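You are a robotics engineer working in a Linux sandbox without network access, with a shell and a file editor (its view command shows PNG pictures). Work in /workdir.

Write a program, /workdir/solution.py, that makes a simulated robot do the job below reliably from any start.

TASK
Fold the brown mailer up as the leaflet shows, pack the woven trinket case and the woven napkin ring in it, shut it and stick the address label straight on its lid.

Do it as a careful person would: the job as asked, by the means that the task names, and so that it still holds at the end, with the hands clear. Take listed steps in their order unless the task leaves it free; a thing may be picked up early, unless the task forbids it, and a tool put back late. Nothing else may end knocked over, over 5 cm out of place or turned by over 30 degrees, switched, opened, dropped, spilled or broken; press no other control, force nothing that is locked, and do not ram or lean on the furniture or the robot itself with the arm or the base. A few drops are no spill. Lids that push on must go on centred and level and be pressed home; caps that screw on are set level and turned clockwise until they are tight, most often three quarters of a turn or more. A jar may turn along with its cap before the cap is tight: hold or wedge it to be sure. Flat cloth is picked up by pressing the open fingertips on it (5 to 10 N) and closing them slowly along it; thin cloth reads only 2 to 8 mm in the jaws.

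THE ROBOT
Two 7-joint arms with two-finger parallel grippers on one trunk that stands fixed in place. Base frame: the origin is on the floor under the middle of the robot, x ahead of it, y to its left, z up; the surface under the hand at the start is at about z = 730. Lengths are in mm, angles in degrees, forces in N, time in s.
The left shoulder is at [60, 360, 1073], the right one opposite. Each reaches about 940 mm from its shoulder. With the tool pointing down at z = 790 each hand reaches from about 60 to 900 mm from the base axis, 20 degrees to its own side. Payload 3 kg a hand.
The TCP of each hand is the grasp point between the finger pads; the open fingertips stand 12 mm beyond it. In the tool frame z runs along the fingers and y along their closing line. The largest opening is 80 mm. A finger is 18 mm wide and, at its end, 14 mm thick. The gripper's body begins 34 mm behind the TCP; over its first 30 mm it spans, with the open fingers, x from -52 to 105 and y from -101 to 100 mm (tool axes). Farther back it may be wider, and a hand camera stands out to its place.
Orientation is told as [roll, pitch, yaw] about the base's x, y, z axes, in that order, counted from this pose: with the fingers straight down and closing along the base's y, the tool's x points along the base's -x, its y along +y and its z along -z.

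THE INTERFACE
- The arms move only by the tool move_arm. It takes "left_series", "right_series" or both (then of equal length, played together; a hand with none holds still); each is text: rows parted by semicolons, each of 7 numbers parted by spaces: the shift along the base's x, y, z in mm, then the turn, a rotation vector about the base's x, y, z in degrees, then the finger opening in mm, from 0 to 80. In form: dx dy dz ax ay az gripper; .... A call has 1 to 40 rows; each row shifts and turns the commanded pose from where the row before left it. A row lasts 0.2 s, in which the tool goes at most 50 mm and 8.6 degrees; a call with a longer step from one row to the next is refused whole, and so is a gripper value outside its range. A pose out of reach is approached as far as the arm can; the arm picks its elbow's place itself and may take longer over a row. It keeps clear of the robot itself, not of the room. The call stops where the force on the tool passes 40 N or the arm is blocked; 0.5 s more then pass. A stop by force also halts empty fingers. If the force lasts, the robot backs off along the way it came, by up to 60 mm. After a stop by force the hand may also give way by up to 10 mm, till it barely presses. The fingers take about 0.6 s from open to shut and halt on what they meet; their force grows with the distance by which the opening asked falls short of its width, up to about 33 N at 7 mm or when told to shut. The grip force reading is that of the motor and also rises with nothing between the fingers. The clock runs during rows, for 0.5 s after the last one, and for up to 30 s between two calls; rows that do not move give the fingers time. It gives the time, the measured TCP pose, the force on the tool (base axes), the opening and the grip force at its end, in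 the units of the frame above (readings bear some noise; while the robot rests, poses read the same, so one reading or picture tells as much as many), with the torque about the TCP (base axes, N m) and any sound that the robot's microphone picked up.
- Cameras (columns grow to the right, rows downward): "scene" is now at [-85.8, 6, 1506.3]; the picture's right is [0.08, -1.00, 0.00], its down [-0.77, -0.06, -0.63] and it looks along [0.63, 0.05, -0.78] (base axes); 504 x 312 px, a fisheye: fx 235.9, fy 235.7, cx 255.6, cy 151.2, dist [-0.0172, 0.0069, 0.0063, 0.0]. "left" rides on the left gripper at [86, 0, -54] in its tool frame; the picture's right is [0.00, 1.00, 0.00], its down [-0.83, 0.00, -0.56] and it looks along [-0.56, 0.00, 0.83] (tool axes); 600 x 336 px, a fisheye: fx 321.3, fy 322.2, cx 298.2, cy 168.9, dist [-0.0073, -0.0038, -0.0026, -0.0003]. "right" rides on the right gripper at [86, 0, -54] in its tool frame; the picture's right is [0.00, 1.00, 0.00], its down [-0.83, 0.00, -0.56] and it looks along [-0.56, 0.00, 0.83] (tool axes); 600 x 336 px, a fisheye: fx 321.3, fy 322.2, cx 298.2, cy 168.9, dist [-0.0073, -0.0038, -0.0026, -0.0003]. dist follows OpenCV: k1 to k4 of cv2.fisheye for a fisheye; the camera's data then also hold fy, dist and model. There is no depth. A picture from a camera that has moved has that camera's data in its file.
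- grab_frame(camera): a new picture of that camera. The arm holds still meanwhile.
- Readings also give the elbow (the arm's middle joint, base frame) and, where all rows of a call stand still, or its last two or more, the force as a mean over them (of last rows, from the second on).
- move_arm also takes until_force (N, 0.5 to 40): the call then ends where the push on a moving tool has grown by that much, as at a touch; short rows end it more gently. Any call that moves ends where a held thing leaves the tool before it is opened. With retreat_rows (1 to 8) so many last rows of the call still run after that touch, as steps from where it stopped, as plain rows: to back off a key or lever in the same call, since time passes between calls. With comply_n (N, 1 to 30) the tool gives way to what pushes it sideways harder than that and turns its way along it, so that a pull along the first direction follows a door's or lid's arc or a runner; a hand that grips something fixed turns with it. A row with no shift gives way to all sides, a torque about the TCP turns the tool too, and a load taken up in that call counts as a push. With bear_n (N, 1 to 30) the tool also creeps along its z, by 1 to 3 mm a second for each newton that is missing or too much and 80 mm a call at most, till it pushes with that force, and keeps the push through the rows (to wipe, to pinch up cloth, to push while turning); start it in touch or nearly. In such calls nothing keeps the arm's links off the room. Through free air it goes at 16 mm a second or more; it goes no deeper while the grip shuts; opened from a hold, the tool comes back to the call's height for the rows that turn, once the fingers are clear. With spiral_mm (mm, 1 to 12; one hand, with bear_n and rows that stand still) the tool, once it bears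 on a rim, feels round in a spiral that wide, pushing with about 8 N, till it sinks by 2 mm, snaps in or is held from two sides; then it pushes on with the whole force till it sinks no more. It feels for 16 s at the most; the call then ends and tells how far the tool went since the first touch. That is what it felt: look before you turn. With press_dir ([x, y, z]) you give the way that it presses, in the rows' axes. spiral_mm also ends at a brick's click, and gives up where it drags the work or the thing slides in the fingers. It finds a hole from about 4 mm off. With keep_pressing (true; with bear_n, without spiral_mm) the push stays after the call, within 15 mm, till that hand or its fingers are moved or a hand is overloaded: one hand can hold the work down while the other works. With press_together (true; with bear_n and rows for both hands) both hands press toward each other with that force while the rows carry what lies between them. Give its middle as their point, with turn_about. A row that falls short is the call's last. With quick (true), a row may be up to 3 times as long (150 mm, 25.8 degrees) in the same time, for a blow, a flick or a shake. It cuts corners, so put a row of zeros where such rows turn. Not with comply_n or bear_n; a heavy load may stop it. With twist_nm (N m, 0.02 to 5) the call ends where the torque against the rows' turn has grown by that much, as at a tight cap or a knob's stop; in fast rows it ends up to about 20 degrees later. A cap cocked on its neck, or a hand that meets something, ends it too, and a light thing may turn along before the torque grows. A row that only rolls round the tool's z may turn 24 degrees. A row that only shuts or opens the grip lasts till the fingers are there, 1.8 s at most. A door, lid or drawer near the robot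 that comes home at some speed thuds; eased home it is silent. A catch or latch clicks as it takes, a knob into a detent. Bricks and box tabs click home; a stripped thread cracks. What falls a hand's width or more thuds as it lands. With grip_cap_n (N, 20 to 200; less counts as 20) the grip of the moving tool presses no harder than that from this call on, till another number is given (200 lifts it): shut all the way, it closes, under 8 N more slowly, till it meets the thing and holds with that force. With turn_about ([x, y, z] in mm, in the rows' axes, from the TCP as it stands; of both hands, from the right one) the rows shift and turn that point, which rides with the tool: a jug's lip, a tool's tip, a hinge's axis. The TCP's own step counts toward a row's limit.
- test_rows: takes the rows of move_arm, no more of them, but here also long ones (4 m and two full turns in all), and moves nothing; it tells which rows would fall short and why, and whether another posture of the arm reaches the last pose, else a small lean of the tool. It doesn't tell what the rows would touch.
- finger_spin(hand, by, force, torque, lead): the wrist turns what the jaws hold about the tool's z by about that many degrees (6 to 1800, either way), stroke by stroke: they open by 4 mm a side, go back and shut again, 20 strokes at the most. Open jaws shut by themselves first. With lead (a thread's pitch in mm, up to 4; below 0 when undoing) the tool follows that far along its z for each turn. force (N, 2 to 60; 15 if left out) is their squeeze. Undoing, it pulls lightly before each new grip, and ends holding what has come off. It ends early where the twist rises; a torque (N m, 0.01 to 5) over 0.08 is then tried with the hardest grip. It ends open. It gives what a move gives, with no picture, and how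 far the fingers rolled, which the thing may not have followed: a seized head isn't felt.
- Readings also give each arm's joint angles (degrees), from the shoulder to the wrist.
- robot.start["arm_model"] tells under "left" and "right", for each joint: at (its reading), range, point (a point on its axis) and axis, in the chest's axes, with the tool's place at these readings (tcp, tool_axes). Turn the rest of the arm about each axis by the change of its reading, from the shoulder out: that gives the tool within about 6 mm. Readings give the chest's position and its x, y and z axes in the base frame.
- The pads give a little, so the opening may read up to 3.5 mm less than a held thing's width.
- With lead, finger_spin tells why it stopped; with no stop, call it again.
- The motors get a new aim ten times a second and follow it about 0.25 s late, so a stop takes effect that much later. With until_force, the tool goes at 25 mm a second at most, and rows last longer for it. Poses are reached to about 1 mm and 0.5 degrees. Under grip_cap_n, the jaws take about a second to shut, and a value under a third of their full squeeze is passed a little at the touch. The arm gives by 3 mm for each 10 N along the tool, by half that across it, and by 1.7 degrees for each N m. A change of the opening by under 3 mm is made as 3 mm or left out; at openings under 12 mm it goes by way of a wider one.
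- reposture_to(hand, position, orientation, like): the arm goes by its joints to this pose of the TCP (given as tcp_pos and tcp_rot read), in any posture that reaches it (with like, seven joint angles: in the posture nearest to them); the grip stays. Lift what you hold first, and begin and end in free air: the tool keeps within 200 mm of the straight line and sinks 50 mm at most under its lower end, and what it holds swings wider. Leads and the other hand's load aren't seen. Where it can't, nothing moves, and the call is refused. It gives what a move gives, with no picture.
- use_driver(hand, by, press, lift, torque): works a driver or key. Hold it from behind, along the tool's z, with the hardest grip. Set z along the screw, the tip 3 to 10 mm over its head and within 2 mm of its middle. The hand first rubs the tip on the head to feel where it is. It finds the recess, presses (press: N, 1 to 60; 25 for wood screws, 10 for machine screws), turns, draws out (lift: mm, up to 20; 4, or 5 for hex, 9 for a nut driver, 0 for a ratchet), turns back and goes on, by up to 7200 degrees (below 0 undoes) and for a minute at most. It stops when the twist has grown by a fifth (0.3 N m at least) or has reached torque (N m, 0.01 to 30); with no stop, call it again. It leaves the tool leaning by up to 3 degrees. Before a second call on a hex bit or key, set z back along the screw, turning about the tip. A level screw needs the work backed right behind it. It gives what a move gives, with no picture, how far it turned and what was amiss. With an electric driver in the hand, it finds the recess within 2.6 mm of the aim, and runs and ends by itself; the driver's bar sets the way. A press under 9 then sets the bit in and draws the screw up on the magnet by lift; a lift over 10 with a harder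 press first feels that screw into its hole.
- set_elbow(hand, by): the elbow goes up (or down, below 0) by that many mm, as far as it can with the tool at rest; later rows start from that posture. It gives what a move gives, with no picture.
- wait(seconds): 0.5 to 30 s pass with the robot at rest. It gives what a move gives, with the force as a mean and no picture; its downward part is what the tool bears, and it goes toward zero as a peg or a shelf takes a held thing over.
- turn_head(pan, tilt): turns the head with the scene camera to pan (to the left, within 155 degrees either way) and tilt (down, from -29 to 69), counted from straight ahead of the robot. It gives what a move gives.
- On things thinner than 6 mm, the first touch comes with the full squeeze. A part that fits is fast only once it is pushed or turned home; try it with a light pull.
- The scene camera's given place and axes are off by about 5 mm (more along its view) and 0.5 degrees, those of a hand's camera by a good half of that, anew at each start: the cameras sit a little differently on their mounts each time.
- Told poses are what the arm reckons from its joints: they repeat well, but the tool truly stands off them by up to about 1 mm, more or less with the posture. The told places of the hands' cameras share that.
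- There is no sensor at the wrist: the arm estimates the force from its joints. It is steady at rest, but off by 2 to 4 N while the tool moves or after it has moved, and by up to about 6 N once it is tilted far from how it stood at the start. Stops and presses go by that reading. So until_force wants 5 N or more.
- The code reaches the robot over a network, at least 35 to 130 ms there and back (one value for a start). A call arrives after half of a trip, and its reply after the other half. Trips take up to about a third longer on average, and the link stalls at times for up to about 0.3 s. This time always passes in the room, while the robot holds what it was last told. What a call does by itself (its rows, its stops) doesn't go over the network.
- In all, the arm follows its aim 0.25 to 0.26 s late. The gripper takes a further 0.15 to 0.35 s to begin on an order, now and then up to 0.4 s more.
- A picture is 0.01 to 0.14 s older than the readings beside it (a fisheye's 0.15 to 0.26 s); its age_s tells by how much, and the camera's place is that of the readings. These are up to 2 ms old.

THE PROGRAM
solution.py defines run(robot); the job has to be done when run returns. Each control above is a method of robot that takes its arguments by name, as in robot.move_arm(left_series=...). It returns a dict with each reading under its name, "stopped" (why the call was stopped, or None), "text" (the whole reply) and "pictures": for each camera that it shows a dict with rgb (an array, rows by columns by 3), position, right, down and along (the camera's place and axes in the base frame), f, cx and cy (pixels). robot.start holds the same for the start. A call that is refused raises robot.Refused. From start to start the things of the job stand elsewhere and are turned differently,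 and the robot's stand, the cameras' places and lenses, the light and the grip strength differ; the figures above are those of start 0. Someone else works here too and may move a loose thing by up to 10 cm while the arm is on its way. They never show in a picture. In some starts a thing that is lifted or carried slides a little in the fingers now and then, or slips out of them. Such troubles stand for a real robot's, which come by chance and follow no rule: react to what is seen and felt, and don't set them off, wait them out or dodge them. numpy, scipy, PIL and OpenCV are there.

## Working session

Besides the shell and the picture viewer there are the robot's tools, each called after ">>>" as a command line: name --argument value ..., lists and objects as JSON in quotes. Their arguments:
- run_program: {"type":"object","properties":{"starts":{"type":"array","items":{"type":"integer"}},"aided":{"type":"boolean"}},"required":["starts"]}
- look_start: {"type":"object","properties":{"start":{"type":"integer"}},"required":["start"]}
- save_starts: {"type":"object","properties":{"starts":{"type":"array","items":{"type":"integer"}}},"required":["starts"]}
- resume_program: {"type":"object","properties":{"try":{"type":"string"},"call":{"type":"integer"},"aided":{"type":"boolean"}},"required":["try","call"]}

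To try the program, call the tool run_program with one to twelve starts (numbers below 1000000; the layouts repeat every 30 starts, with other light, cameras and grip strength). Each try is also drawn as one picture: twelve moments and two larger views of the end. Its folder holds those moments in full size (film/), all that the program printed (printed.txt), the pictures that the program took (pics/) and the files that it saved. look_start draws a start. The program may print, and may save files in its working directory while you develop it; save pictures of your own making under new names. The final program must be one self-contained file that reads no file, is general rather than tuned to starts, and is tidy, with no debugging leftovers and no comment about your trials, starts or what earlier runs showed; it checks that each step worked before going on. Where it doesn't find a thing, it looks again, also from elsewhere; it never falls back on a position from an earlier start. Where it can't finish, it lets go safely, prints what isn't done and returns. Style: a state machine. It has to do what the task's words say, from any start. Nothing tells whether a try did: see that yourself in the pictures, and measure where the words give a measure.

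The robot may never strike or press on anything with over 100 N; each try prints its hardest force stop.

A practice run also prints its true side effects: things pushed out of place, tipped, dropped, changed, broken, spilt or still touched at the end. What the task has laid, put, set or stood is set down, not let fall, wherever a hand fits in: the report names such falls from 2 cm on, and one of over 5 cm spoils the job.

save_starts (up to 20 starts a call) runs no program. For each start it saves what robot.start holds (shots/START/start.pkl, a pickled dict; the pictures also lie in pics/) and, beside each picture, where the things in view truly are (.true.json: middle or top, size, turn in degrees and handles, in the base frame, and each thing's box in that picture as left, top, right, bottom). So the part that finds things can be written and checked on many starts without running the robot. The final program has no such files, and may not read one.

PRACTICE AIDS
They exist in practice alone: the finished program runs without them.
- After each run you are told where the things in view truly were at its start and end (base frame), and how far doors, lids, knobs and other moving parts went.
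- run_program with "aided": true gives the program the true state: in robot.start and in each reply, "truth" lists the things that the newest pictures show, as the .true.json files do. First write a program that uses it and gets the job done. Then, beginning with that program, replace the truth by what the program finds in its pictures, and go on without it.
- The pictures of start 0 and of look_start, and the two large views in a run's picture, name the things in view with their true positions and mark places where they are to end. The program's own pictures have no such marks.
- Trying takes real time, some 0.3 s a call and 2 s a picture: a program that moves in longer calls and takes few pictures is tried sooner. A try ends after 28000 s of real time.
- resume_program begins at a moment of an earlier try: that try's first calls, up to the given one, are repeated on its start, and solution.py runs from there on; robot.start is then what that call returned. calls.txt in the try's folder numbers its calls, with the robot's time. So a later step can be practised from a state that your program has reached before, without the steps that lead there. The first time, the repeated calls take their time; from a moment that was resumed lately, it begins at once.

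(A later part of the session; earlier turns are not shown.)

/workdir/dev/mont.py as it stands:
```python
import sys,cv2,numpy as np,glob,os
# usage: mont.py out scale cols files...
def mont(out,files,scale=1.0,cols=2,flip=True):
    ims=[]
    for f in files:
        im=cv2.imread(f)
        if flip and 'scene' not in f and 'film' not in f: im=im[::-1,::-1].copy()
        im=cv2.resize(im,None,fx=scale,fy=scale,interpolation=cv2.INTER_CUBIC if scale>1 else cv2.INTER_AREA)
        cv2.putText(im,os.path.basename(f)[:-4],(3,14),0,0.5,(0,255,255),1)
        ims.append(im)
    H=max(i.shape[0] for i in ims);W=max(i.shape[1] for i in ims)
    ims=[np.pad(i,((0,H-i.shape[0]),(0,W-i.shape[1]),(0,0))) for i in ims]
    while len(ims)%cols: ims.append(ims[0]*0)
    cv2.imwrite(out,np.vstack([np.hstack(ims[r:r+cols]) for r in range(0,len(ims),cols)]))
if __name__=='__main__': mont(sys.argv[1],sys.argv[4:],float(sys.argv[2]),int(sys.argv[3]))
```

>>> run_program --starts '[0,4,13,24]' --aided true

```text
start 0: the program ran to its end; ended at 65 s after 50 calls; force stops 1, the hardest at 40 N; side effects: none; picture: runs/063_start0/film.png
truly, at the start (base frame, mm): brown mailer middle [410.0, -30.0, 731.0], turned -84.0 degrees; woven trinket case middle [421.0, 275.0, 741.0], turned -167.0 degrees; brown mailer inside top [414.0, -30.0, 733.0], turned -84.0 degrees; woven napkin ring middle [534.0, 216.0, 740.0], turned 26.0 degrees; address label middle [689.0, -242.0, 805.0], turned -92.0 degrees; label feeder middle [732.0, -243.0, 767.0], turned -92.0 degrees; brown mailer right lid wing middle [578.0, -116.0, 731.0], turned to 0.0 degrees (shut 90.0, open 0.0); brown mailer right back ear middle [499.0, -134.0, 731.0], turned to 0.0 degrees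 (shut 90.0, open 0.0); brown mailer right inner wall middle [429.0, -214.0, 731.0], turned to -0.0 degrees (shut 90.0, open 0.0); brown mailer right wall top middle [425.0, -183.0, 731.0], turned to -0.0 degrees (shut 90.0, open 0.0); brown mailer right outer wall middle [422.0, -152.0, 731.0], turned to -0.0 degrees (shut 90.0, open 0.0); brown mailer lid middle [567.0, -14.0, 731.0], turned to -0.0 degrees (shut 90.0, open 0.0); brown mailer tuck flap middle [642.0, -6.0, 731.0], turned to -0.0 degrees (shut 90.0, open 0.0); brown mailer back wall middle [489.0, -22.0, 731.0], turned to -0.0 degrees (shut 90.0, open 0.0); brown mailer right front ear middle [343.0, -150.0, 731.0], turned to -0.0 degrees (shut 90.0, open 0.0); brown mailer left lid wing middle [557.0, 88.0, 731.0], turned to 0.0 degrees (shut 90.0, open 0.0)
truly, at the end (base frame, mm): brown mailer middle [416.0, -27.0, 732.0], turned -85.0 degrees; woven trinket case middle [389.0, 280.0, 741.0], turned -167.0 degrees; brown mailer inside top [420.0, -27.0, 733.0], turned -85.0 degrees; address label middle [689.0, -242.0, 805.0], turned -92.0 degrees; brown mailer left back ear middle [484.0, 92.0, 732.0], turned to -0.0 degrees (shut 90.0, open 0.0); brown mailer right front ear middle [347.0, -146.0, 732.0], turned to 0.0 degrees (shut 90.0, open 0.0); brown mailer right wall top middle [429.0, -180.0, 732.0], turned to 0.0 degrees (shut 90.0, open 0.0); brown mailer left wall top middle [402.0, 126.0, 732.0], turned to 0.0 degrees (shut 90.0, open 0.0); brown mailer right outer wall middle [426.0, -148.0, 732.0], turned to -0.0 degrees (shut 90.0, open 0.0); brown mailer left outer wall middle [405.0, 95.0, 732.0], turned to 0.0 degrees (shut 90.0, open 0.0); brown mailer right inner wall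 middle [432.0, -211.0, 732.0], turned to 0.0 degrees (shut 90.0, open 0.0); brown mailer left inner wall middle [399.0, 157.0, 732.0], turned to 0.0 degrees (shut 90.0, open 0.0); brown mailer left lid wing middle [565.0, 89.0, 732.0], turned to 0.0 degrees (shut 90.0, open 0.0); brown mailer back wall middle [495.0, -20.0, 732.0], turned to -0.1 degrees (shut 90.0, open 0.0); brown mailer front wall middle [336.0, -34.0, 731.0], turned to 0.0 degrees (shut 90.0, open 0.0); brown mailer right back ear middle [504.0, -132.0, 732.0], turned to 0.0 degrees (shut 90.0, open 0.0)
truly, parts that move: brown mailer right lid wing turns from 90 (shut) to 0 (open) degrees: 0 at the start, 0 to 0 on the way, 0 at the end; brown mailer right back ear turns from 90 (shut) to 0 (open) degrees: 0 at the start, 0 to 0 on the way, 0 at the end; brown mailer right inner wall turns from 90 (shut) to 0 (open) degrees: -0 at the start, -0 to -0 on the way, 0 at the end; brown mailer right wall top turns from 90 (shut) to 0 (open) degrees: -0 at the start, -0 to -0 on the way, 0 at the end; brown mailer right outer wall turns from 90 (shut) to 0 (open) degrees: -0 at the start, -0 to -0 on the way, -0 at the end; brown mailer lid turns from 90 (shut) to 0 (open) degrees: -0 at the start, -0 to -0 on the way, -0 at the end; brown mailer tuck flap turns from 90 (shut) to 0 (open) degrees: -0 at the start, -0 to -0 on the way, -0 at the end; brown mailer back wall turns from 90 (shut) to 0 (open) degrees: -0 at the start, -0.1 to -0 on the way, -0.1 at the end

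start 4: the program ran to its end; ended at 470 s after 251 calls; force stops 0; side effects: none; picture: runs/063_start4/film.png
truly, at the start (base frame, mm): brown mailer middle [397.0, -54.0, 731.0], turned -93.0 degrees; woven trinket case middle [322.0, 227.0, 741.0], turned 58.0 degrees; brown mailer inside top [401.0, -54.0, 733.0], turned -93.0 degrees; woven napkin ring middle [515.0, 232.0, 740.0], turned -118.0 degrees; address label middle [387.0, -434.0, 805.0], turned -101.0 degrees; brown mailer right back ear middle [470.0, -170.0, 731.0], turned to 0.0 degrees (shut 90.0, open 0.0); brown mailer right inner wall middle [389.0, -238.0, 731.0], turned to -0.0 degrees (shut 90.0, open 0.0); label feeder middle [429.0, -442.0, 767.0], turned -101.0 degrees; brown mailer left inner wall middle [406.0, 131.0, 731.0], turned to -0.0 degrees (shut 90.0, open 0.0); brown mailer right wall top middle [390.0, -207.0, 731.0], turned to -0.0 degrees (shut 90.0, open 0.0); brown mailer right lid wing middle [551.0, -164.0, 731.0], turned to 0.0 degrees (shut 90.0, open 0.0); brown mailer left lid wing middle [561.0, 41.0, 731.0], turned to 0.0 degrees (shut 90.0, open 0.0); brown mailer left back ear middle [481.0, 55.0, 731.0], turned to 0.0 degrees (shut 90.0, open 0.0); brown mailer right outer wall middle [391.0, -176.0, 731.0], turned to -0.0 degrees (shut 90.0, open 0.0); brown mailer left wall top middle [404.0, 100.0, 731.0], turned to -0.0 degrees (shut 90.0, open 0.0); brown mailer left outer wall middle [403.0, 68.0, 731.0], turned to -0.0 degrees (shut 90.0, open 0.0)
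truly, at the end (base frame, mm): address label middle [387.0, -434.0, 805.0], turned -101.0 degrees; brown mailer tuck flap middle [464.0, 32.0, 841.0], turned to 50.1 degrees (shut 90.0, open 0.0); brown mailer lid middle [528.0, 32.0, 818.0], turned to 53.0 degrees (shut 90.0, open 0.0); brown mailer right lid wing middle [516.0, -49.0, 801.0], turned to 93.1 degrees (shut 90.0, open 0.0); brown mailer right wall top middle [518.0, -58.0, 789.0], turned to 89.6 degrees (shut 90.0, open 0.0); brown mailer front wall middle [467.0, 32.0, 760.0], turned to 90.8 degrees (shut 90.0, open 0.0); brown mailer left wall top middle [518.0, 123.0, 789.0], turned to 84.5 degrees (shut 90.0, open 0.0); brown mailer right outer wall middle [518.0, -61.0, 760.0], turned to 89.5 degrees (shut 90.0, open 0.0); leaflet middle [770.0, -206.0, 863.0], turned -91.0 degrees; label feeder middle [429.0, -442.0, 767.0], turned -101.0 degrees
truly, parts that move: brown mailer right back ear turns from 90 (shut) to 0 (open) degrees: 0 at the start, -0.2 to 145.7 on the way, 89.4 at the end; brown mailer right inner wall turns from 90 (shut) to 0 (open) degrees: -0 at the start, -0 to 110.2 on the way, 89.7 at the end; brown mailer left inner wall turns from 90 (shut) to 0 (open) degrees: -0 at the start, -0 to 120.2 on the way, 94.7 at the end; brown mailer right wall top turns from 90 (shut) to 0 (open) degrees: -0 at the start, -0 to 98.3 on the way, 89.6 at the end; brown mailer right lid wing turns from 90 (shut) to 0 (open) degrees: 0 at the start, -0.5 to 172 on the way, 93.1 at the end; brown mailer left lid wing turns from 90 (shut) to 0 (open) degrees: 0 at the start, -0.5 to 172 on the way, 91 at the end; brown mailer left back ear turns from 90 (shut) to 0 (open) degrees: 0 at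 the start, -1.4 to 144 on the way, 89.5 at the end; brown mailer right outer wall turns from 90 (shut) to 0 (open) degrees: -0 at the start, -0 to 90.4 on the way, 89.5 at the end

start 13: the program ran to its end; ended at 55 s after 36 calls; force stops 1, the hardest at 40 N; side effects: order box left back ear is still touched; picture: runs/063_start13/film.png
truly, at the start (base frame, mm): brown mailer middle [552.0, 26.0, 731.0], turned 3.0 degrees; woven trinket case middle [578.0, 342.0, 741.0], turned -22.0 degrees; brown mailer inside top [552.0, 30.0, 733.0], turned 3.0 degrees; woven napkin ring middle [394.0, 310.0, 740.0], turned -106.0 degrees; address label middle [665.0, -166.0, 805.0], turned -93.0 degrees; brown mailer tuck flap middle [538.0, 259.0, 731.0], turned to -0.0 degrees (shut 90.0, open 0.0); brown mailer lid middle [542.0, 184.0, 731.0], turned to -0.0 degrees (shut 90.0, open 0.0); brown mailer left lid wing middle [440.0, 178.0, 731.0], turned to 0.0 degrees (shut 90.0, open 0.0); brown mailer right lid wing middle [645.0, 191.0, 731.0], turned to 0.0 degrees (shut 90.0, open 0.0); brown mailer front wall middle [557.0, -54.0, 731.0], turned to 0.0 degrees (shut 90.0, open 0.0); brown mailer back wall middle [547.0, 106.0, 731.0], turned to -0.0 degrees (shut 90.0, open 0.0); label feeder middle [708.0, -168.0, 767.0], turned -93.0 degrees; brown mailer left front ear middle [444.0, -59.0, 731.0], turned to -0.0 degrees (shut 90.0, open 0.0); brown mailer right front ear middle [669.0, -46.0, 731.0], turned to -0.0 degrees (shut 90.0, open 0.0); brown mailer left back ear middle [435.0, 97.0, 731.0], turned to 0.0 degrees (shut 90.0, open 0.0); brown mailer right back ear middle [659.0, 111.0, 731.0], turned to 0.0 degrees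 (shut 90.0, open 0.0)
truly, at the end (base frame, mm): brown mailer middle [588.0, 36.0, 732.0], turned -31.0 degrees; brown mailer inside top [590.0, 40.0, 733.0], turned -31.0 degrees; woven napkin ring middle [409.0, 419.0, 740.0], turned -103.0 degrees; address label middle [666.0, -166.0, 805.0], turned -94.0 degrees; brown mailer left back ear middle [532.0, 161.0, 732.0], turned to 0.0 degrees (shut 90.0, open 0.0); brown mailer left inner wall middle [429.0, 131.0, 732.0], turned to 0.0 degrees (shut 90.0, open 0.0); brown mailer left outer wall middle [483.0, 99.0, 732.0], turned to 0.0 degrees (shut 90.0, open 0.0); brown mailer left lid wing middle [581.0, 225.0, 732.0], turned to 0.0 degrees (shut 90.0, open 0.0); brown mailer back wall middle [629.0, 105.0, 732.0], turned to -0.0 degrees (shut 90.0, open 0.0); brown mailer front wall middle [547.0, -32.0, 732.0], turned to 0.0 degrees (shut 90.0, open 0.0); brown mailer left front ear middle [451.0, 27.0, 732.0], turned to 0.1 degrees (shut 90.0, open 0.0); brown mailer lid middle [669.0, 172.0, 732.0], turned to 0.0 degrees (shut 90.0, open 0.0); brown mailer right front ear middle [644.0, -89.0, 732.0], turned to 0.1 degrees (shut 90.0, open 0.0); brown mailer right back ear middle [724.0, 46.0, 732.0], turned to 0.0 degrees (shut 90.0, open 0.0); brown mailer right lid wing middle [757.0, 120.0, 732.0], turned to 0.2 degrees (shut 90.0, open 0.0); label feeder middle [709.0, -169.0, 767.0], turned -94.0 degrees
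truly, parts that move: brown mailer tuck flap turns from 90 (shut) to 0 (open) degrees: -0 at the start, -0 to -0 on the way, 0 at the end; brown mailer lid turns from 90 (shut) to 0 (open) degrees: -0 at the start, -0 to -0 on the way, 0 at the end; brown mailer left lid wing turns from 90 (shut) to 0 (open) degrees: 0 at the start, 0 to 0 on the way, 0 at the end; brown mailer right lid wing turns from 90 (shut) to 0 (open) degrees: 0 at the start, 0 to 0.2 on the way, 0.2 at the end; brown mailer front wall turns from 90 (shut) to 0 (open) degrees: 0 at the start, 0 to 0 on the way, 0 at the end; brown mailer back wall turns from 90 (shut) to 0 (open) degrees: -0 at the start, -0 to -0 on the way, -0 at the end; brown mailer left front ear turns from 90 (shut) to 0 (open) degrees: -0 at the start, -0 to 0.1 on the way, 0.1 at the end; brown mailer right front ear turns from 90 (shut) to 0 (open) degrees: -0 at the start, -0 to 0.1 on the way, 0.1 at the end

start 24: the program ran to its end; ended at 72 s after 50 calls; force stops 1, the hardest at 40 N; side effects: none; picture: runs/063_start24/film.png
truly, at the start (base frame, mm): brown mailer middle [601.0, -61.0, 731.0], turned -72.0 degrees; woven trinket case middle [659.0, 304.0, 741.0], turned 60.0 degrees; brown mailer inside top [605.0, -60.0, 733.0], turned -72.0 degrees; woven napkin ring middle [707.0, 210.0, 740.0], turned 35.0 degrees; address label middle [755.0, -342.0, 805.0], turned -61.0 degrees; brown mailer right front ear middle [562.0, -193.0, 731.0], turned to -0.0 degrees (shut 90.0, open 0.0); brown mailer front wall middle [526.0, -86.0, 731.0], turned to 0.0 degrees (shut 90.0, open 0.0); brown mailer left inner wall middle [543.0, 114.0, 731.0], turned to -0.0 degrees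 (shut 90.0, open 0.0); brown mailer right outer wall middle [640.0, -177.0, 731.0], turned to -0.0 degrees (shut 90.0, open 0.0); brown mailer right wall top middle [650.0, -207.0, 731.0], turned to -0.0 degrees (shut 90.0, open 0.0); brown mailer right inner wall middle [660.0, -237.0, 731.0], turned to -0.0 degrees (shut 90.0, open 0.0); brown mailer left wall top middle [553.0, 85.0, 731.0], turned to -0.0 degrees (shut 90.0, open 0.0); brown mailer left back ear middle [640.0, 70.0, 731.0], turned to 0.0 degrees (shut 90.0, open 0.0); brown mailer left lid wing middle [720.0, 86.0, 731.0], turned to 0.0 degrees (shut 90.0, open 0.0); brown mailer left outer wall middle [563.0, 55.0, 731.0], turned to -0.0 degrees (shut 90.0, open 0.0); brown mailer right back ear middle [711.0, -143.0, 731.0], turned to 0.0 degrees (shut 90.0, open 0.0)
truly, at the end (base frame, mm): brown mailer middle [600.0, -60.0, 732.0], turned -80.0 degrees; woven trinket case middle [718.0, 320.0, 741.0], turned 60.0 degrees; brown mailer inside top [604.0, -59.0, 733.0], turned -80.0 degrees; woven napkin ring middle [718.0, 379.0, 740.0], turned 36.0 degrees; brown mailer left back ear middle [658.0, 64.0, 732.0], turned to -0.0 degrees (shut 90.0, open 0.0); brown mailer right front ear middle [541.0, -184.0, 732.0], turned to 0.6 degrees (shut 90.0, open 0.0); brown mailer right wall top middle [626.0, -211.0, 732.0], turned to -0.0 degrees (shut 90.0, open 0.0); brown mailer left wall top middle [573.0, 92.0, 732.0], turned to -0.0 degrees (shut 90.0, open 0.0); brown mailer right outer wall middle [621.0, -180.0, 732.0], turned to 0.0 degrees (shut 90.0, open 0.0); brown mailer left outer wall middle [579.0, 60.0, 732.0], turned to -0.0 degrees (shut 90.0, open 0.0); brown mailer right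 inner wall middle [631.0, -242.0, 732.0], turned to -0.0 degrees (shut 90.0, open 0.0); brown mailer left inner wall middle [568.0, 122.0, 732.0], turned to -0.0 degrees (shut 90.0, open 0.0); brown mailer left lid wing middle [739.0, 68.0, 732.0], turned to 0.0 degrees (shut 90.0, open 0.0); brown mailer back wall middle [679.0, -46.0, 732.0], turned to -0.0 degrees (shut 90.0, open 0.0); brown mailer front wall middle [521.0, -74.0, 732.0], turned to -0.0 degrees (shut 90.0, open 0.0); brown mailer right back ear middle [696.0, -157.0, 732.0], turned to 0.0 degrees (shut 90.0, open 0.0)
truly, parts that move: brown mailer right front ear turns from 90 (shut) to 0 (open) degrees: -0 at the start, -0 to 0.6 on the way, 0.6 at the end; brown mailer front wall turns from 90 (shut) to 0 (open) degrees: 0 at the start, 0 to 0 on the way, -0 at the end; brown mailer left inner wall turns from 90 (shut) to 0 (open) degrees: -0 at the start, -0 to -0 on the way, -0 at the end; brown mailer right outer wall turns from 90 (shut) to 0 (open) degrees: -0 at the start, -0 to -0 on the way, 0 at the end; brown mailer right wall top turns from 90 (shut) to 0 (open) degrees: -0 at the start, -0 to -0 on the way, -0 at the end; brown mailer right inner wall turns from 90 (shut) to 0 (open) degrees: -0 at the start, -0 to -0 on the way, -0 at the end; brown mailer left wall top turns from 90 (shut) to 0 (open) degrees: -0 at the start, -0 to -0 on the way, -0 at the end; brown mailer left back ear turns from 90 (shut) to 0 (open) degrees: 0 at the start, 0 to 0 on the way, -0 at the end
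```

```bash
cd /workdir/fin; for s in 0 13 24; do ./L 063_start$s 9 330; done; ./L 063_start4 200 200 | sed -n '30,260p'
```

```text
20:56:22
#### 063_start0
40 t54 set_down l[-22,0,9] g13.3 F[0,2,1] | 
41 t55 let_up l[-22,0,34] g13.3 F[-1,1,0] | 
42 t56 set_down l[-22,0,93] g13.3 F[0,1,0] | 
== bring_to_brink call 42 t56 cpu3 [ -3  23   9 127  -7  31  11] [  6 -16  20 151   8  45  20]
43 t60 bring_to_ l[-137,471,150] g0.0 F[0,3,-1] r[196,344,151] g0.0 F[0,0,2] | 
   fit 46 BLANK ['left', 'right'] q0.69 [409.1 -30.  -83.7] moved [1.2 2.  0.5] err [-0.1 -0.9  0.3]
47 t64 bring_to_ l[-127,474,1] g0.4 F[0,2,0] r[181,360,0] g0.0 F[1,1,1] J[[12,30,13,138,-27,14,-40],[29,22,-2,160,-14,-2,-48]] | mailer[416,-27,732,-85,0] !! stopped in row 15 (left hand): the force on the tool passed its limit at 40 N (the readings are from after the stop); the commanded pose is now the measured one
TROUBLE bring_to_brink stopped in row 15 (left hand): the force on the tool passed its limit at 40 N (the readings are from after the stop); the commanded pose is now the measured one
END t64 label[689,-242,805,-92,0] mailer[416,-27,732,-85,0] feeder[732,-243,767,-92,0] ring[610,279,740,26,0] case[389,280,741,-167,0]
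20:56:22
#### 063_start13
26 t39 let_up l[-22,-2,33] g13.1 F[0,0,1] | 
27 t40 set_down l[-21,-2,94] g13.1 F[-1,-1,1] | 
== bring_to_brink call 27 t40 cpu3 [-44   0  31 163  -1  16 -13] [ 15  -4  22 138   2  46  35]
28 t44 bring_to_ l[-92,385,151] g0.0 F[-1,-2,0] r[41,724,154] g0.0 F[0,0,0] | 
29 t46 set_postu l[-92,385,151] g0.0 F[0,0,0] J[[7,-3,32,152,3,29,-53],[18,47,19,76,-43,66,-68]] | 
   fit 32 BLANK ['left', 'right'] q0.72 [551.3  25.7   3.5] moved [-2.3 -1.9 -0.2] err [-0.8 -0.2  0.5]
33 t55 bring_to_ l[-180,491,1] g5.3 F[-1,-4,1] r[149,437,6] g0.0 F[0,-2,0] J[[2,30,15,138,-31,15,-44],[21,27,10,139,-65,32,-28]] | mailer[587,36,731,-31,0] !! stopped in row 33 (left hand): the force on the tool passed its limit at 40 N (the readings are from after the stop); the commanded pose is now the measured one
TROUBLE bring_to_brink stopped in row 33 (left hand): the force on the tool passed its limit at 40 N (the readings are from after the stop); the commanded pose is now the measured one
END t55 label[666,-166,805,-94,0] mailer[588,36,732,-31,0] feeder[709,-169,767,-94,0] leaflet[880,167,863,-85,0] ring[409,419,740,-103,0] case[578,342,741,-22,0]
20:56:22
#### 063_start24
40 t59 let_up l[-22,0,34] g13.3 F[1,-2,-1] | 
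41 t60 set_down l[-22,-1,94] g13.3 F[1,-1,0] | 
== bring_to_brink call 41 t60 cpu2 [-20  39  18 101 -17  43   7] [  8   2  10 131   0  47  18]
42 t64 bring_to_ l[-120,626,150] g0.0 F[-1,0,-1] r[240,573,149] g0.0 F[-1,3,0] | 
43 t66 set_postu l[-120,625,150] g0.0 F[0,0,0] J[[4,26,20,113,-13,43,-58],[0,13,13,132,-5,36,-73]] | 
   fit 46 BLANK ['left', 'right'] q0.79 [602.3 -60.4 -71.2] moved [1.1 2.4 0.5] err [-0.1  1.4  0.8]
47 t71 bring_to_ l[-100,647,0] g6.1 F[1,-1,0] r[220,553,0] g0.0 F[0,0,0] J[[10,47,14,102,-19,33,-54],[7,33,7,131,-14,17,-64]] | mailer[600,-60,732,-80,0] !! stopped in row 16 (left hand): the force on the tool passed its limit at 40 N (the readings are from after the stop); the commanded pose is now the measured one
TROUBLE bring_to_brink stopped in row 16 (left hand): the force on the tool passed its limit at 40 N (the readings are from after the stop); the commanded pose is now the measured one
END t71 label[755,-342,805,-61,0] mailer[600,-60,732,-80,0] feeder[793,-321,767,-61,0] leaflet[992,27,863,-75,0] ring[718,379,740,36,0] case[718,320,741,60,0]
80 t154 hold_fron r[68,-53,27] g2.6 F[0,-1,0] | 
81 t155 hold_fron r[68,-53,27] g2.6 F[1,-3,6] | 
82 t156 let_go l[-68,-54,28] g39.7 F[-1,-1,1] | 
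83 t158 let_go l[-80,-54,96] g39.7 F[-2,-1,-3] | 
84 t159 locate_he l[-201,-9,179] g79.7 F[-2,-1,0] | 
85 t161 set_postu l[-201,-10,179] g79.7 F[-1,-2,0] J[[-33,1,51,142,-12,40,-62],[24,29,12,139,-1,4,-54]] | 
86 t162 set_postu l[-201,-10,179] g79.7 F[-1,-2,0] J[[-33,1,51,142,-12,40,-62],[24,29,12,139,-1,4,-54]] | 
87 t164 set_postu l[-201,-10,179] g79.7 F[-1,-2,0] J[[-33,1,51,142,-12,40,-62],[24,29,12,139,-1,4,-54]] | 
88 t166 set_postu l[-201,-10,179] g79.7 F[-1,-2,0] J[[-33,1,51,142,-12,40,-62],[24,29,12,139,-1,4,-54]] | 
89 t168 set_postu l[-201,-10,179] g79.7 F[-1,-2,0] J[[-33,1,51,142,-12,40,-62],[24,29,12,139,-1,4,-54]] | 
   fit 91 L1 ['left'] q0.70 [512.3  29.1 -90.5] moved [-0.6  1.3 -0.5] err [-1.1  0.3 -0.5]
92 t171 fold_ears l[-171,53,37] g35.8 F[-1,-2,-2] | 
93 t176 fold_ears l[-69,6,33] g35.8 F[-4,-2,0] | back=74 LbackEar=112
94 t179 fold_ears l[-165,20,33] g0.0 F[-3,-3,-1] | LbackEar=56
95 t181 fold_ears l[-106,18,27] g0.0 F[-4,-3,1] | LbackEar=86
96 t183 fold_ears l[-73,38,27] g0.0 F[-3,-5,0] | back=58 LbackEar=144
97 t190 fold_ears l[-73,39,27] g0.0 F[-3,-5,0] | 
98 t192 fold_ears l[-161,0,70] g0.0 F[-3,0,-1] | LbackEar=84
99 t196 fold_ears l[-125,-129,27] g79.7 F[-2,-1,-1] | back=63
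100 t200 fold_ears l[-69,-75,27] g79.7 F[-3,-1,-1] | LfrontEar=148
101 t206 fold_ears l[-69,-75,27] g79.7 F[-3,-1,-2] | 
102 t208 fold_ears l[-136,-72,31] g79.7 F[-1,-2,-3] | LfrontEar=85
103 t209 fold_ears l[-160,-72,111] g79.7 F[-2,-2,-2] | 
104 t210 locate_he l[-202,-9,181] g79.7 F[-1,-3,-1] | 
   fit 106 L1 ['left'] q0.95 [512.1  29.2 -90.3] moved [-0.1 -0.2  0.2] err [-1.2  0.1 -0.3]
   brown 0.0
107 t214 left_ears l[-51,139,220] g75.5 F[-3,-4,-2] | 
108 t215 left_ears l[-50,117,164] g75.5 F[-3,-3,0] | 
109 t216 left_ears l[-51,7,170] g75.8 F[-1,-2,2] | back=92
110 t218 left_ears l[-191,84,235] g75.5 F[-1,-3,1] | back=80
== left_wall call 110 t218 cpu4 [  1  10  13 119  -1  55 -76] [ 24  29  12 139  -1   4 -54]
111 t220 locate_he l[-201,-10,181] g79.7 F[-2,-3,0] | 
   fit 113 L1 ['left'] q0.92 [512.2  29.6 -90.2] moved [-0.4  0.   0.1] err [-1.6  0.2 -0.2]
114 t223 wedge_und l[-259,-14,87] g0.0 F[-1,-2,0] | 
115 t225 wedge_und l[-239,-14,9] g0.0 F[-2,-2,0] r[74,-54,30] g2.6 F[-2,0,6] | mailer[512,26,746,-90,9] Router=9
116 t226 wedge_und l[-212,-14,9] g0.0 F[-3,-2,0] | 
117 t228 wedge_und r[70,-53,26] g2.6 F[3,-4,9] | mailer[512,27,731,-90,0] Linner=4 Louter=8 Ltop=4 Router=1
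118 t232 fold_side l[-109,-14,93] g0.0 F[-4,-4,0] | Linner=8 Louter=73 Ltop=22
119 t234 fold_side l[-229,-14,117] g0.0 F[1,-3,0] | Linner=3 Ltop=12
120 t237 fold_side l[-231,-9,51] g50.2 F[-4,-1,1] | Louter=31
121 t240 fold_side l[-140,-9,96] g50.2 F[-4,-3,0] | Linner=7 Louter=71 Ltop=28
122 t242 fold_side l[-101,-9,92] g50.2 F[-6,-2,0] | LbackEar=90 LfrontEar=90 Louter=90 Ltop=34
123 t244 fold_side l[-87,-9,65] g69.8 F[-4,-2,2] | LbackEar=96 Linner=20 Ltop=67
124 t246 fold_side l[-83,-9,36] g65.9 F[-1,-3,1] | Linner=57 Ltop=70
125 t247 fold_side l[-85,-8,24] g38.4 F[1,-1,2] | LbackEar=89 Linner=87 Ltop=68
126 t248 fold_side l[-87,-9,20] g23.0 F[2,-3,2] | Linner=101 Ltop=64
127 t250 lock_wall l[-88,-8,20] g9.0 F[-3,-2,1] | Linner=118 Ltop=61
128 t252 lock_wall l[-90,-9,21] g9.0 F[2,-2,-3] | mailer[512,30,732,-90,1]
129 t254 lock_wall l[-89,-9,17] g10.6 F[-1,-2,2] | Ltop=58
130 t257 bear l[-89,-8,16] g9.9 F[-2,-10,28] | Linner=113 Ltop=67
131 t259 bear l[-89,-7,15] g10.2 F[-1,-10,28] | Linner=107 Ltop=72
132 t261 bear l[-89,-7,14] g10.2 F[-2,-11,27] J[[29,30,-1,134,1,16,28],[24,29,12,139,-2,4,-54]] | back=82 Linner=99 Ltop=80 !! heard: click
133 t263 bear l[-89,-7,14] g10.2 F[-1,-10,25] | Linner=93 Ltop=86
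134 t264 let_up l[-90,-9,15] g9.9 F[-1,-2,-2] | 
135 t265 lock_wall l[-91,-9,15] g29.8 F[0,-3,0] | 
136 t266 lock_wall l[-90,-9,85] g29.8 F[-2,-2,-1] | 
== right_wall call 136 t266 cpu4 [ 29  18  -1 137   1  25  28] [ 24  29  12 139  -1   4 -55]
137 t270 hold_fron l[-148,-61,148] g39.7 F[-2,-4,-1] | back=88
138 t271 hold_fron l[-78,-56,83] g39.7 F[-4,-3,-1] | 
139 t272 hold_fron l[-68,-52,28] g39.7 F[-2,-2,0] | 
140 t273 hold_fron l[-68,-52,28] g2.6 F[-2,-3,-1] | mailer[512,27,732,-90,1] front=87
141 t274 hold_fron l[-68,-52,28] g2.6 F[-3,-6,7] | 
142 t275 let_go r[70,-54,25] g39.7 F[0,-2,0] | 
143 t276 let_go r[81,-54,94] g39.7 F[-1,-2,0] | 
144 t278 locate_he r[200,-10,180] g79.7 F[-1,1,0] | 
   fit 146 R1 ['right'] q0.95 [513.1  27.9 -90. ] moved [1.7 1.  0.2] err [-0.9  0.1  0. ]
147 t281 wedge_und r[258,-15,87] g0.0 F[-1,-1,0] | 
148 t283 wedge_und l[-74,-52,31] g2.6 F[-1,-1,4] r[239,-15,9] g0.0 F[0,-1,1] | mailer[514,29,747,-90,9]
149 t284 wedge_und r[212,-15,9] g0.0 F[1,-2,0] | 
150 t286 wedge_und l[-71,-53,28] g2.6 F[-4,-2,4] | mailer[514,29,733,-90,2] Rinner=4 Router=8 Rtop=5
151 t290 fold_side r[109,-16,93] g0.0 F[2,-5,2] | Rinner=8 Router=74 Rtop=21
152 t292 fold_side r[229,-15,116] g0.0 F[-1,-1,0] | Rinner=2 Rtop=11
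153 t295 fold_side r[231,-10,51] g49.6 F[2,0,2] | Rinner=5 Router=30 Rtop=16
154 t298 fold_side r[140,-11,95] g49.9 F[1,0,2] | Router=72 Rtop=29
155 t300 fold_side r[101,-10,92] g49.9 F[1,0,1] | RbackEar=90 Rinner=9 Router=90 Rtop=38
156 t302 fold_side r[87,-10,65] g69.4 F[2,0,2] | Rinner=12 Rtop=75
157 t304 fold_side r[83,-9,36] g65.6 F[-1,0,2] | Rinner=25 Rtop=98
158 t305 fold_side r[85,-10,22] g38.1 F[-1,-1,2] | Rinner=53
159 t306 fold_side r[86,-11,21] g23.0 F[-4,-1,3] | mailer[513,26,732,-91,0] Rinner=63
160 t309 lock_wall r[89,-9,21] g9.0 F[7,0,8] | mailer[514,29,731,-90,0] Rinner=110 Rtop=70
161 t310 lock_wall r[91,-10,21] g9.0 F[-3,2,-1] | 
162 t313 lock_wall r[91,-10,19] g12.2 F[2,0,0] J[[19,26,14,144,15,2,-74],[38,31,-3,128,4,20,31]] | Rinner=104 Rtop=75 !! stopped in row 7 (right hand): the held thing left the tool; the commanded pose
163 t314 lock_wall r[90,-10,17] g9.6 F[2,-1,4] J[[19,26,14,144,15,3,-74],[38,32,-3,128,4,20,31]] | Rinner=100 Rtop=81 !! heard: click
164 t316 bear r[89,-9,13] g10.2 F[7,-6,26] | Rinner=89 Rtop=90
165 t317 let_up r[91,-10,15] g9.6 F[0,1,0] | 
166 t318 lock_wall r[90,-10,15] g29.4 F[-1,0,1] | 
167 t320 lock_wall r[90,-11,86] g29.4 F[-1,0,0] | 
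168 t321 let_go l[-70,-52,28] g39.7 F[-3,-2,-1] | 
169 t322 let_go l[-82,-52,97] g39.7 F[-2,-2,-2] | 
170 t326 rest r[439,520,279] g79.7 F[0,1,-1] | 
171 t328 set_postu r[439,520,279] g79.7 F[0,0,1] J[[16,12,16,148,15,12,-74],[-8,-10,-2,138,0,52,-100]] | 
172 t329 set_postu r[440,520,279] g79.7 F[1,0,-2] J[[16,12,16,148,16,12,-74],[-30,-11,20,138,5,52,-103]] | 
== pack call 172 t329 cpu4 [ 16  12  16 148  16  12 -74] [ -30  -11   20  138    5   52 -103]
173 t333 locate l[0,-19,231] g79.7 F[-3,-3,-2] | 
   fit 175 TRAY ['left'] q0.97 [514.3  30.1 -90.3] moved [-2.2  1.2 -0.3] err [-2.1  1.3 -0.3]
   thing 175 trinket case None err None
   thing 175 napkin ring None err None
176 t337 pick l[0,2,103] g71.7 F[-3,-3,1] | 
   thing 178 trinket case [324.9 229.6] err [2.9 2.6]
179 t339 pick l[0,2,36] g71.7 F[-2,-1,0] | 
180 t341 feel_down l[0,2,10] g71.7 F[-2,-3,2] | 
181 t343 pick l[0,2,10] g54.7 F[-3,-1,2] | case[322,230,742,58,0]
182 t344 carry l[0,1,43] g54.7 F[-2,-2,-1] | case[322,230,775,58,0]
183 t348 carry l[-26,-23,83] g54.4 F[-2,-3,0] | case[486,56,814,52,0]
   fit 185 TRAY ['left'] q0.89 [514.6  30.5 -90.3] moved [-0.4  0.3  0. ] err [-2.5  1.6 -0.3]
186 t351 carry l[-25,-7,48] g54.4 F[-4,-3,0] | case[503,56,780,52,0]
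187 t354 feel_down l[-26,-6,14] g54.4 F[-4,-2,1] | case[503,56,746,52,0] !! touch
188 t355 set_down l[-26,-6,14] g61.4 F[-5,-1,0] | 
189 t356 let_up l[-26,-6,38] g61.4 F[-1,-2,-2] | 
190 t358 set_down l[-26,-6,98] g61.4 F[-1,-3,-1] | 
== pack call 190 t358 cpu5 [ 12  22  21 129 -16  31  45] [ -30  -11   20  138    5   52 -103]
191 t359 locate l[0,-20,228] g80.0 F[-4,-1,0] | 
   fit 193 TRAY ['left'] q1.00 [514.1  31.1 -90.3] moved [-0.6 -0.5 -0. ] err [-3.1  1.1 -0.3]
   thing 193 trinket case [507.5  60.6] err [4.5 3.6]
   thing 193 napkin ring None err None
194 t364 pick l[-22,-1,100] g22.1 F[-2,-2,-1] | 
   thing 196 napkin ring [643.3 302.9] err [3.3 2.9]
197 t366 pick l[-22,-1,33] g22.1 F[-1,-3,0] | 
198 t368 feel_down l[-23,-1,9] g22.1 F[-1,-4,1] | 
199 t369 pick l[-23,-1,9] g5.4 F[-1,-4,2] | ring[642,303,741,-110,0]
200 t370 carry l[-22,-1,41] g5.8 F[-3,-3,-2] | ring[642,303,772,-110,0]
201 t375 carry l[23,-25,80] g5.4 F[-3,-2,-1] | ring[488,-14,812,-110,0]
   fit 203 TRAY ['left'] q0.84 [514.6  31.1 -90.4] moved [-0.   0.5 -0.1] err [-3.1  1.6 -0.4]
204 t378 carry l[23,-9,45] g5.4 F[-3,-3,0] | ring[505,-14,777,-110,0]
205 t380 feel_down l[23,-8,13] g5.4 F[-4,-3,1] | ring[506,-15,745,-110,0] !! touch
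206 t382 set_down l[23,-8,13] g13.4 F[-2,-2,2] | case[504,59,744,51,0]
207 t383 let_up l[23,-8,37] g13.4 F[-1,-2,-2] | 
208 t384 set_down l[23,-9,96] g13.4 F[-1,-3,0] | 
== pack call 208 t384 cpu5 [ 21  26  17 123 -13  33  47] [ -30  -11   20  138    5   52 -103]
209 t386 locate l[0,-20,227] g79.7 F[-2,-3,0] | 
   fit 211 TRAY ['left'] q1.00 [514.4  30.2 -90.5] moved [ 0.9 -0.1 -0.1] err [-2.2  1.4 -0.5]
   thing 211 trinket case [507.9  62.2] err [3.9 3.2]
   thing 211 napkin ring [509.  -13.8] err [3.  1.2]
== shut_lid call 211 t387 cpu5 [ 17   7  20 126  -4  47  39] [ -30  -11   20  138    5   52 -103]
212 t391 shut_lid l[-128,-59,107] g20.5 F[-3,-1,0] r[260,20,190] g79.7 F[0,0,1] | 
213 t392 hold_fron l[-147,-62,147] g20.5 F[-1,-1,-2] | 
214 t393 hold_fron l[-78,-57,82] g20.5 F[-5,-3,2] | 
215 t395 hold_fron l[-68,-54,34] g20.5 F[-2,-1,0] | 
216 t396 hold_fron l[-69,-53,33] g2.9 F[-2,-1,-1] | mailer[515,28,735,-90,4] ring[509,-15,746,-111,4] case[507,59,747,51,4]
217 t397 hold_fron l[-68,-53,34] g2.9 F[-3,-2,4] | 
218 t399 shut_lid r[114,101,106] g39.7 F[3,-2,0] | 
219 t402 shut_lid r[65,50,100] g40.0 F[3,-3,0] | Rwing=135 ring[512,-14,746,-110,2]
220 t404 shut_lid r[59,52,96] g5.4 F[5,-3,1] | mailer[516,29,732,-89,0] Rwing=172 case[509,60,744,52,0]
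221 t404 shut_lid r[60,52,95] g5.4 F[5,-3,3] | ring[512,-14,743,-111,0]
222 t406 let_go l[-69,-53,34] g39.7 F[-4,-1,0] | 
223 t407 let_go l[-80,-54,101] g39.7 F[-2,-1,-3] | 
224 t408 shut_lid l[-190,-54,171] g39.7 F[0,-3,-2] | 
225 t411 shut_lid l[-115,102,105] g39.7 F[-2,-2,-2] | 
226 t414 shut_lid l[-65,51,100] g40.0 F[-5,-5,-3] | Lwing=136
227 t415 shut_lid l[-59,52,94] g5.8 F[-3,-3,-3] | mailer[517,32,732,-90,0] Lwing=172 ring[512,-11,744,-111,0] case[510,63,744,50,0]
228 t418 shut_lid l[-150,44,134] g32.0 F[0,0,-4] | Lwing=91
229 t421 shut_lid l[-10,110,197] g43.8 F[-3,-4,2] | 
230 t425 shut_lid l[-10,47,161] g44.2 F[-3,-5,5] | tuck=86
231 t427 shut_lid l[-10,41,141] g38.1 F[-4,-2,5] | tuck=101
232 t430 shut_lid r[151,43,135] g32.3 F[0,-2,0] | Rwing=104
233 t432 shut_lid r[104,0,108] g50.6 F[0,0,1] | 
234 t434 shut_lid r[76,31,108] g50.6 F[3,-2,-2] | 
235 t435 shut_lid r[87,31,108] g50.6 F[1,-1,-1] | mailer[520,32,732,-91,0] Rwing=93 case[513,63,744,50,0]
236 t438 shut_lid r[178,-8,149] g50.6 F[1,-1,1] | lid=3
237 t440 shut_lid r[261,19,191] g50.6 F[-1,0,0] | ring[515,-11,743,-112,0]
238 t442 shut_lid l[-10,6,124] g34.2 F[-2,-1,2] | back=91 lid=28 tuck=108
239 t446 shut_lid l[-9,-22,86] g38.1 F[-4,2,24] | mailer[524,32,731,-90,0] lid=60 tuck=101 ring[518,-13,743,-112,0] case[517,65,744,51,0]
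240 t451 shut_lid l[-9,-43,78] g62.1 F[-1,-1,1] | front=90 lid=75 tuck=63
241 t453 shut_lid l[-9,-46,63] g61.8 F[-3,-3,12] | lid=86 tuck=48
242 t454 shut_lid l[-9,-45,61] g61.1 F[-7,-6,22] | tuck=41
243 t461 shut_lid l[-8,-45,61] g61.4 F[-6,-5,21] | tuck=36
244 t462 shut_lid l[-9,-46,65] g62.1 F[-2,-2,2] | tuck=50
245 t464 shut_lid l[-9,-46,136] g62.1 F[-1,-2,-2] | mailer[518,32,731,-90,0] lid=53 ring[511,-15,743,-111,0] case[509,67,744,51,0]
246 t468 locate l[0,-30,187] g80.0 F[-3,-4,0] | 
   fit 248 PARCEL ['left'] q0.61 [518.   28.2 -90.3] moved [2.  3.6 0.2] err [ 3.8 -0.  -0.3]
   brown 0.24242424242424243
TROUBLE shut_lid a flap is left out
END t469 label[387,-434,805,-101,0] mailer[518,32,731,-90,0] back=91 front=91 LbackEar=90 LfrontEar=90 Linner=95 Lwing=91 Louter=90 Ltop=84 lid=53 RbackEar=89 RfrontEar=89 Rinner=90 Rwing=93 Router=90
```

```bash
cd /workdir; ls runs/063_start4/film runs/063_start4/pics/*.png | tail -22; python3 dev/mont.py pics/a.png 1.0 2 $(ls runs/063_start4/pics/*.png | tail -5 | head -4); grep -n "^7[0-9] \|^6[0-9] \|^5[0-9] \|==" runs/063_start4/log.txt | cut -c1-170 | sed -n 4,40p
```

```text
runs/063_start4/pics/228_left.png
runs/063_start4/pics/232_left.png
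runs/063_start4/pics/239_left.png
runs/063_start4/pics/248_left.png
runs/063_start4/pics/288_left.png
runs/063_start4/pics/289_scene.png
runs/063_start4/pics/290_left.png
runs/063_start4/pics/291_right.png

runs/063_start4/film:
00_0s.png
01_21s.png
02_47s.png
03_73s.png
04_102s.png
05_136s.png
06_161s.png
07_206s.png
08_259s.png
09_326s.png
10_404s.png
11_470s.png
33:== bring_to_brink call 29 t43 cpu3 [ -2  27   6 120  -5  33   7] [  3 -18  20 153   9  45  15]
38:== raise_walls call 37 t55 cpu3 [  4  -3  33 153   4  29 -56] [ 12 -10  15 162   6  29 -69]
49:50 t77 let_up r[35,104,20] g0.0 F[1,-1,0] | 
50:51 t80 raise_wal r[260,21,190] g0.0 F[1,-1,1] | mailer[376,-44,784,-90,84] back=83
51:52 t83 raise_wal l[-68,157,83] g2.9 F[0,-1,6] | mailer[413,-45,768,-90,144] back=138 front=1 lid=5
52:53 t90 raise_wal l[-68,157,83] g2.9 F[0,-1,6] | 
53:54 t96 raise_wal l[-68,-51,28] g2.9 F[-1,-2,2] | mailer[320,-44,732,-90,0] back=70 front=89 lid=0
54:55 t97 raise_wal l[-67,-53,30] g2.6 F[-3,-1,1] | front=84
55:56 t101 raise_wal l[-66,-53,28] g2.6 F[-2,-5,7] | mailer[511,27,732,-90,0]
56:== right_ears call 56 t101 cpu3 [  3  28  21 143 -35   3 -34] [ -15  -37   25  174   42   48 -115]
57:57 t102 locate_he r[199,-9,180] g79.4 F[1,-1,0] | 
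58:58 t104 set_postu r[199,-9,180] g79.4 F[0,-2,1] J[[3,28,21,143,-35,3,-34],[2,4,23,137,-13,43,-55]] | 
60:61 t108 fold_ears r[172,54,38] g36.2 F[2,-1,-1] | 
61:62 t112 fold_ears r[69,6,34] g36.2 F[2,-1,0] | back=74 RbackEar=113
62:63 t116 fold_ears r[165,20,32] g0.0 F[-1,0,0] | RbackEar=56
63:64 t118 fold_ears r[105,18,27] g0.0 F[1,2,-2] | RbackEar=90
64:65 t120 fold_ears r[73,39,27] g0.0 F[0,-1,-1] | back=60 RbackEar=146
65:66 t126 fold_ears r[73,39,27] g0.0 F[1,-1,-1] | 
66:67 t129 fold_ears r[160,0,70] g0.0 F[0,0,-4] | RbackEar=85
67:68 t132 fold_ears r[124,-129,27] g80.0 F[0,0,2] | back=63
68:69 t136 fold_ears r[68,-76,27] g80.0 F[2,0,2] | RfrontEar=154
69:70 t142 fold_ears r[68,-76,27] g80.0 F[2,0,2] | 
70:71 t144 fold_ears r[135,-72,31] g80.0 F[0,0,-1] | RfrontEar=90
71:72 t145 fold_ears r[160,-73,111] g80.0 F[-1,0,1] | 
72:73 t146 locate_he r[200,-10,181] g80.0 F[-1,0,0] | 
73:74 t148 set_postu r[200,-10,181] g80.0 F[0,1,1] J[[3,28,21,143,-35,3,-34],[10,3,15,138,-12,42,-56]] | 
76:== left_ears call 76 t149 cpu3 [  3  28  21 143 -35   3 -34] [ 10   3  15 138 -12  42 -56]
77:77 t150 hold_fron r[148,-62,148] g40.0 F[0,-2,-1] | 
78:78 t152 hold_fron r[78,-57,82] g40.0 F[1,-1,1] | 
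79:79 t153 hold_fron r[68,-53,27] g40.0 F[0,0,0] | 
110:== left_wall call 110 t218 cpu4 [  1  10  13 119  -1  55 -76] [ 24  29  12 139  -1   4 -54]
136:== right_wall call 136 t266 cpu4 [ 29  18  -1 137   1  25  28] [ 24  29  12 139  -1   4 -55]
172:== pack call 172 t329 cpu4 [ 16  12  16 148  16  12 -74] [ -30  -11   20  138    5   52 -103]
190:== pack call 190 t358 cpu5 [ 12  22  21 129 -16  31  45] [ -30  -11   20  138    5   52 -103]
208:== pack call 208 t384 cpu5 [ 21  26  17 123 -13  33  47] [ -30  -11   20  138    5   52 -103]
213:== shut_lid call 211 t387 cpu5 [ 17   7  20 126  -4  47  39] [ -30  -11   20  138    5   52 -103]
```

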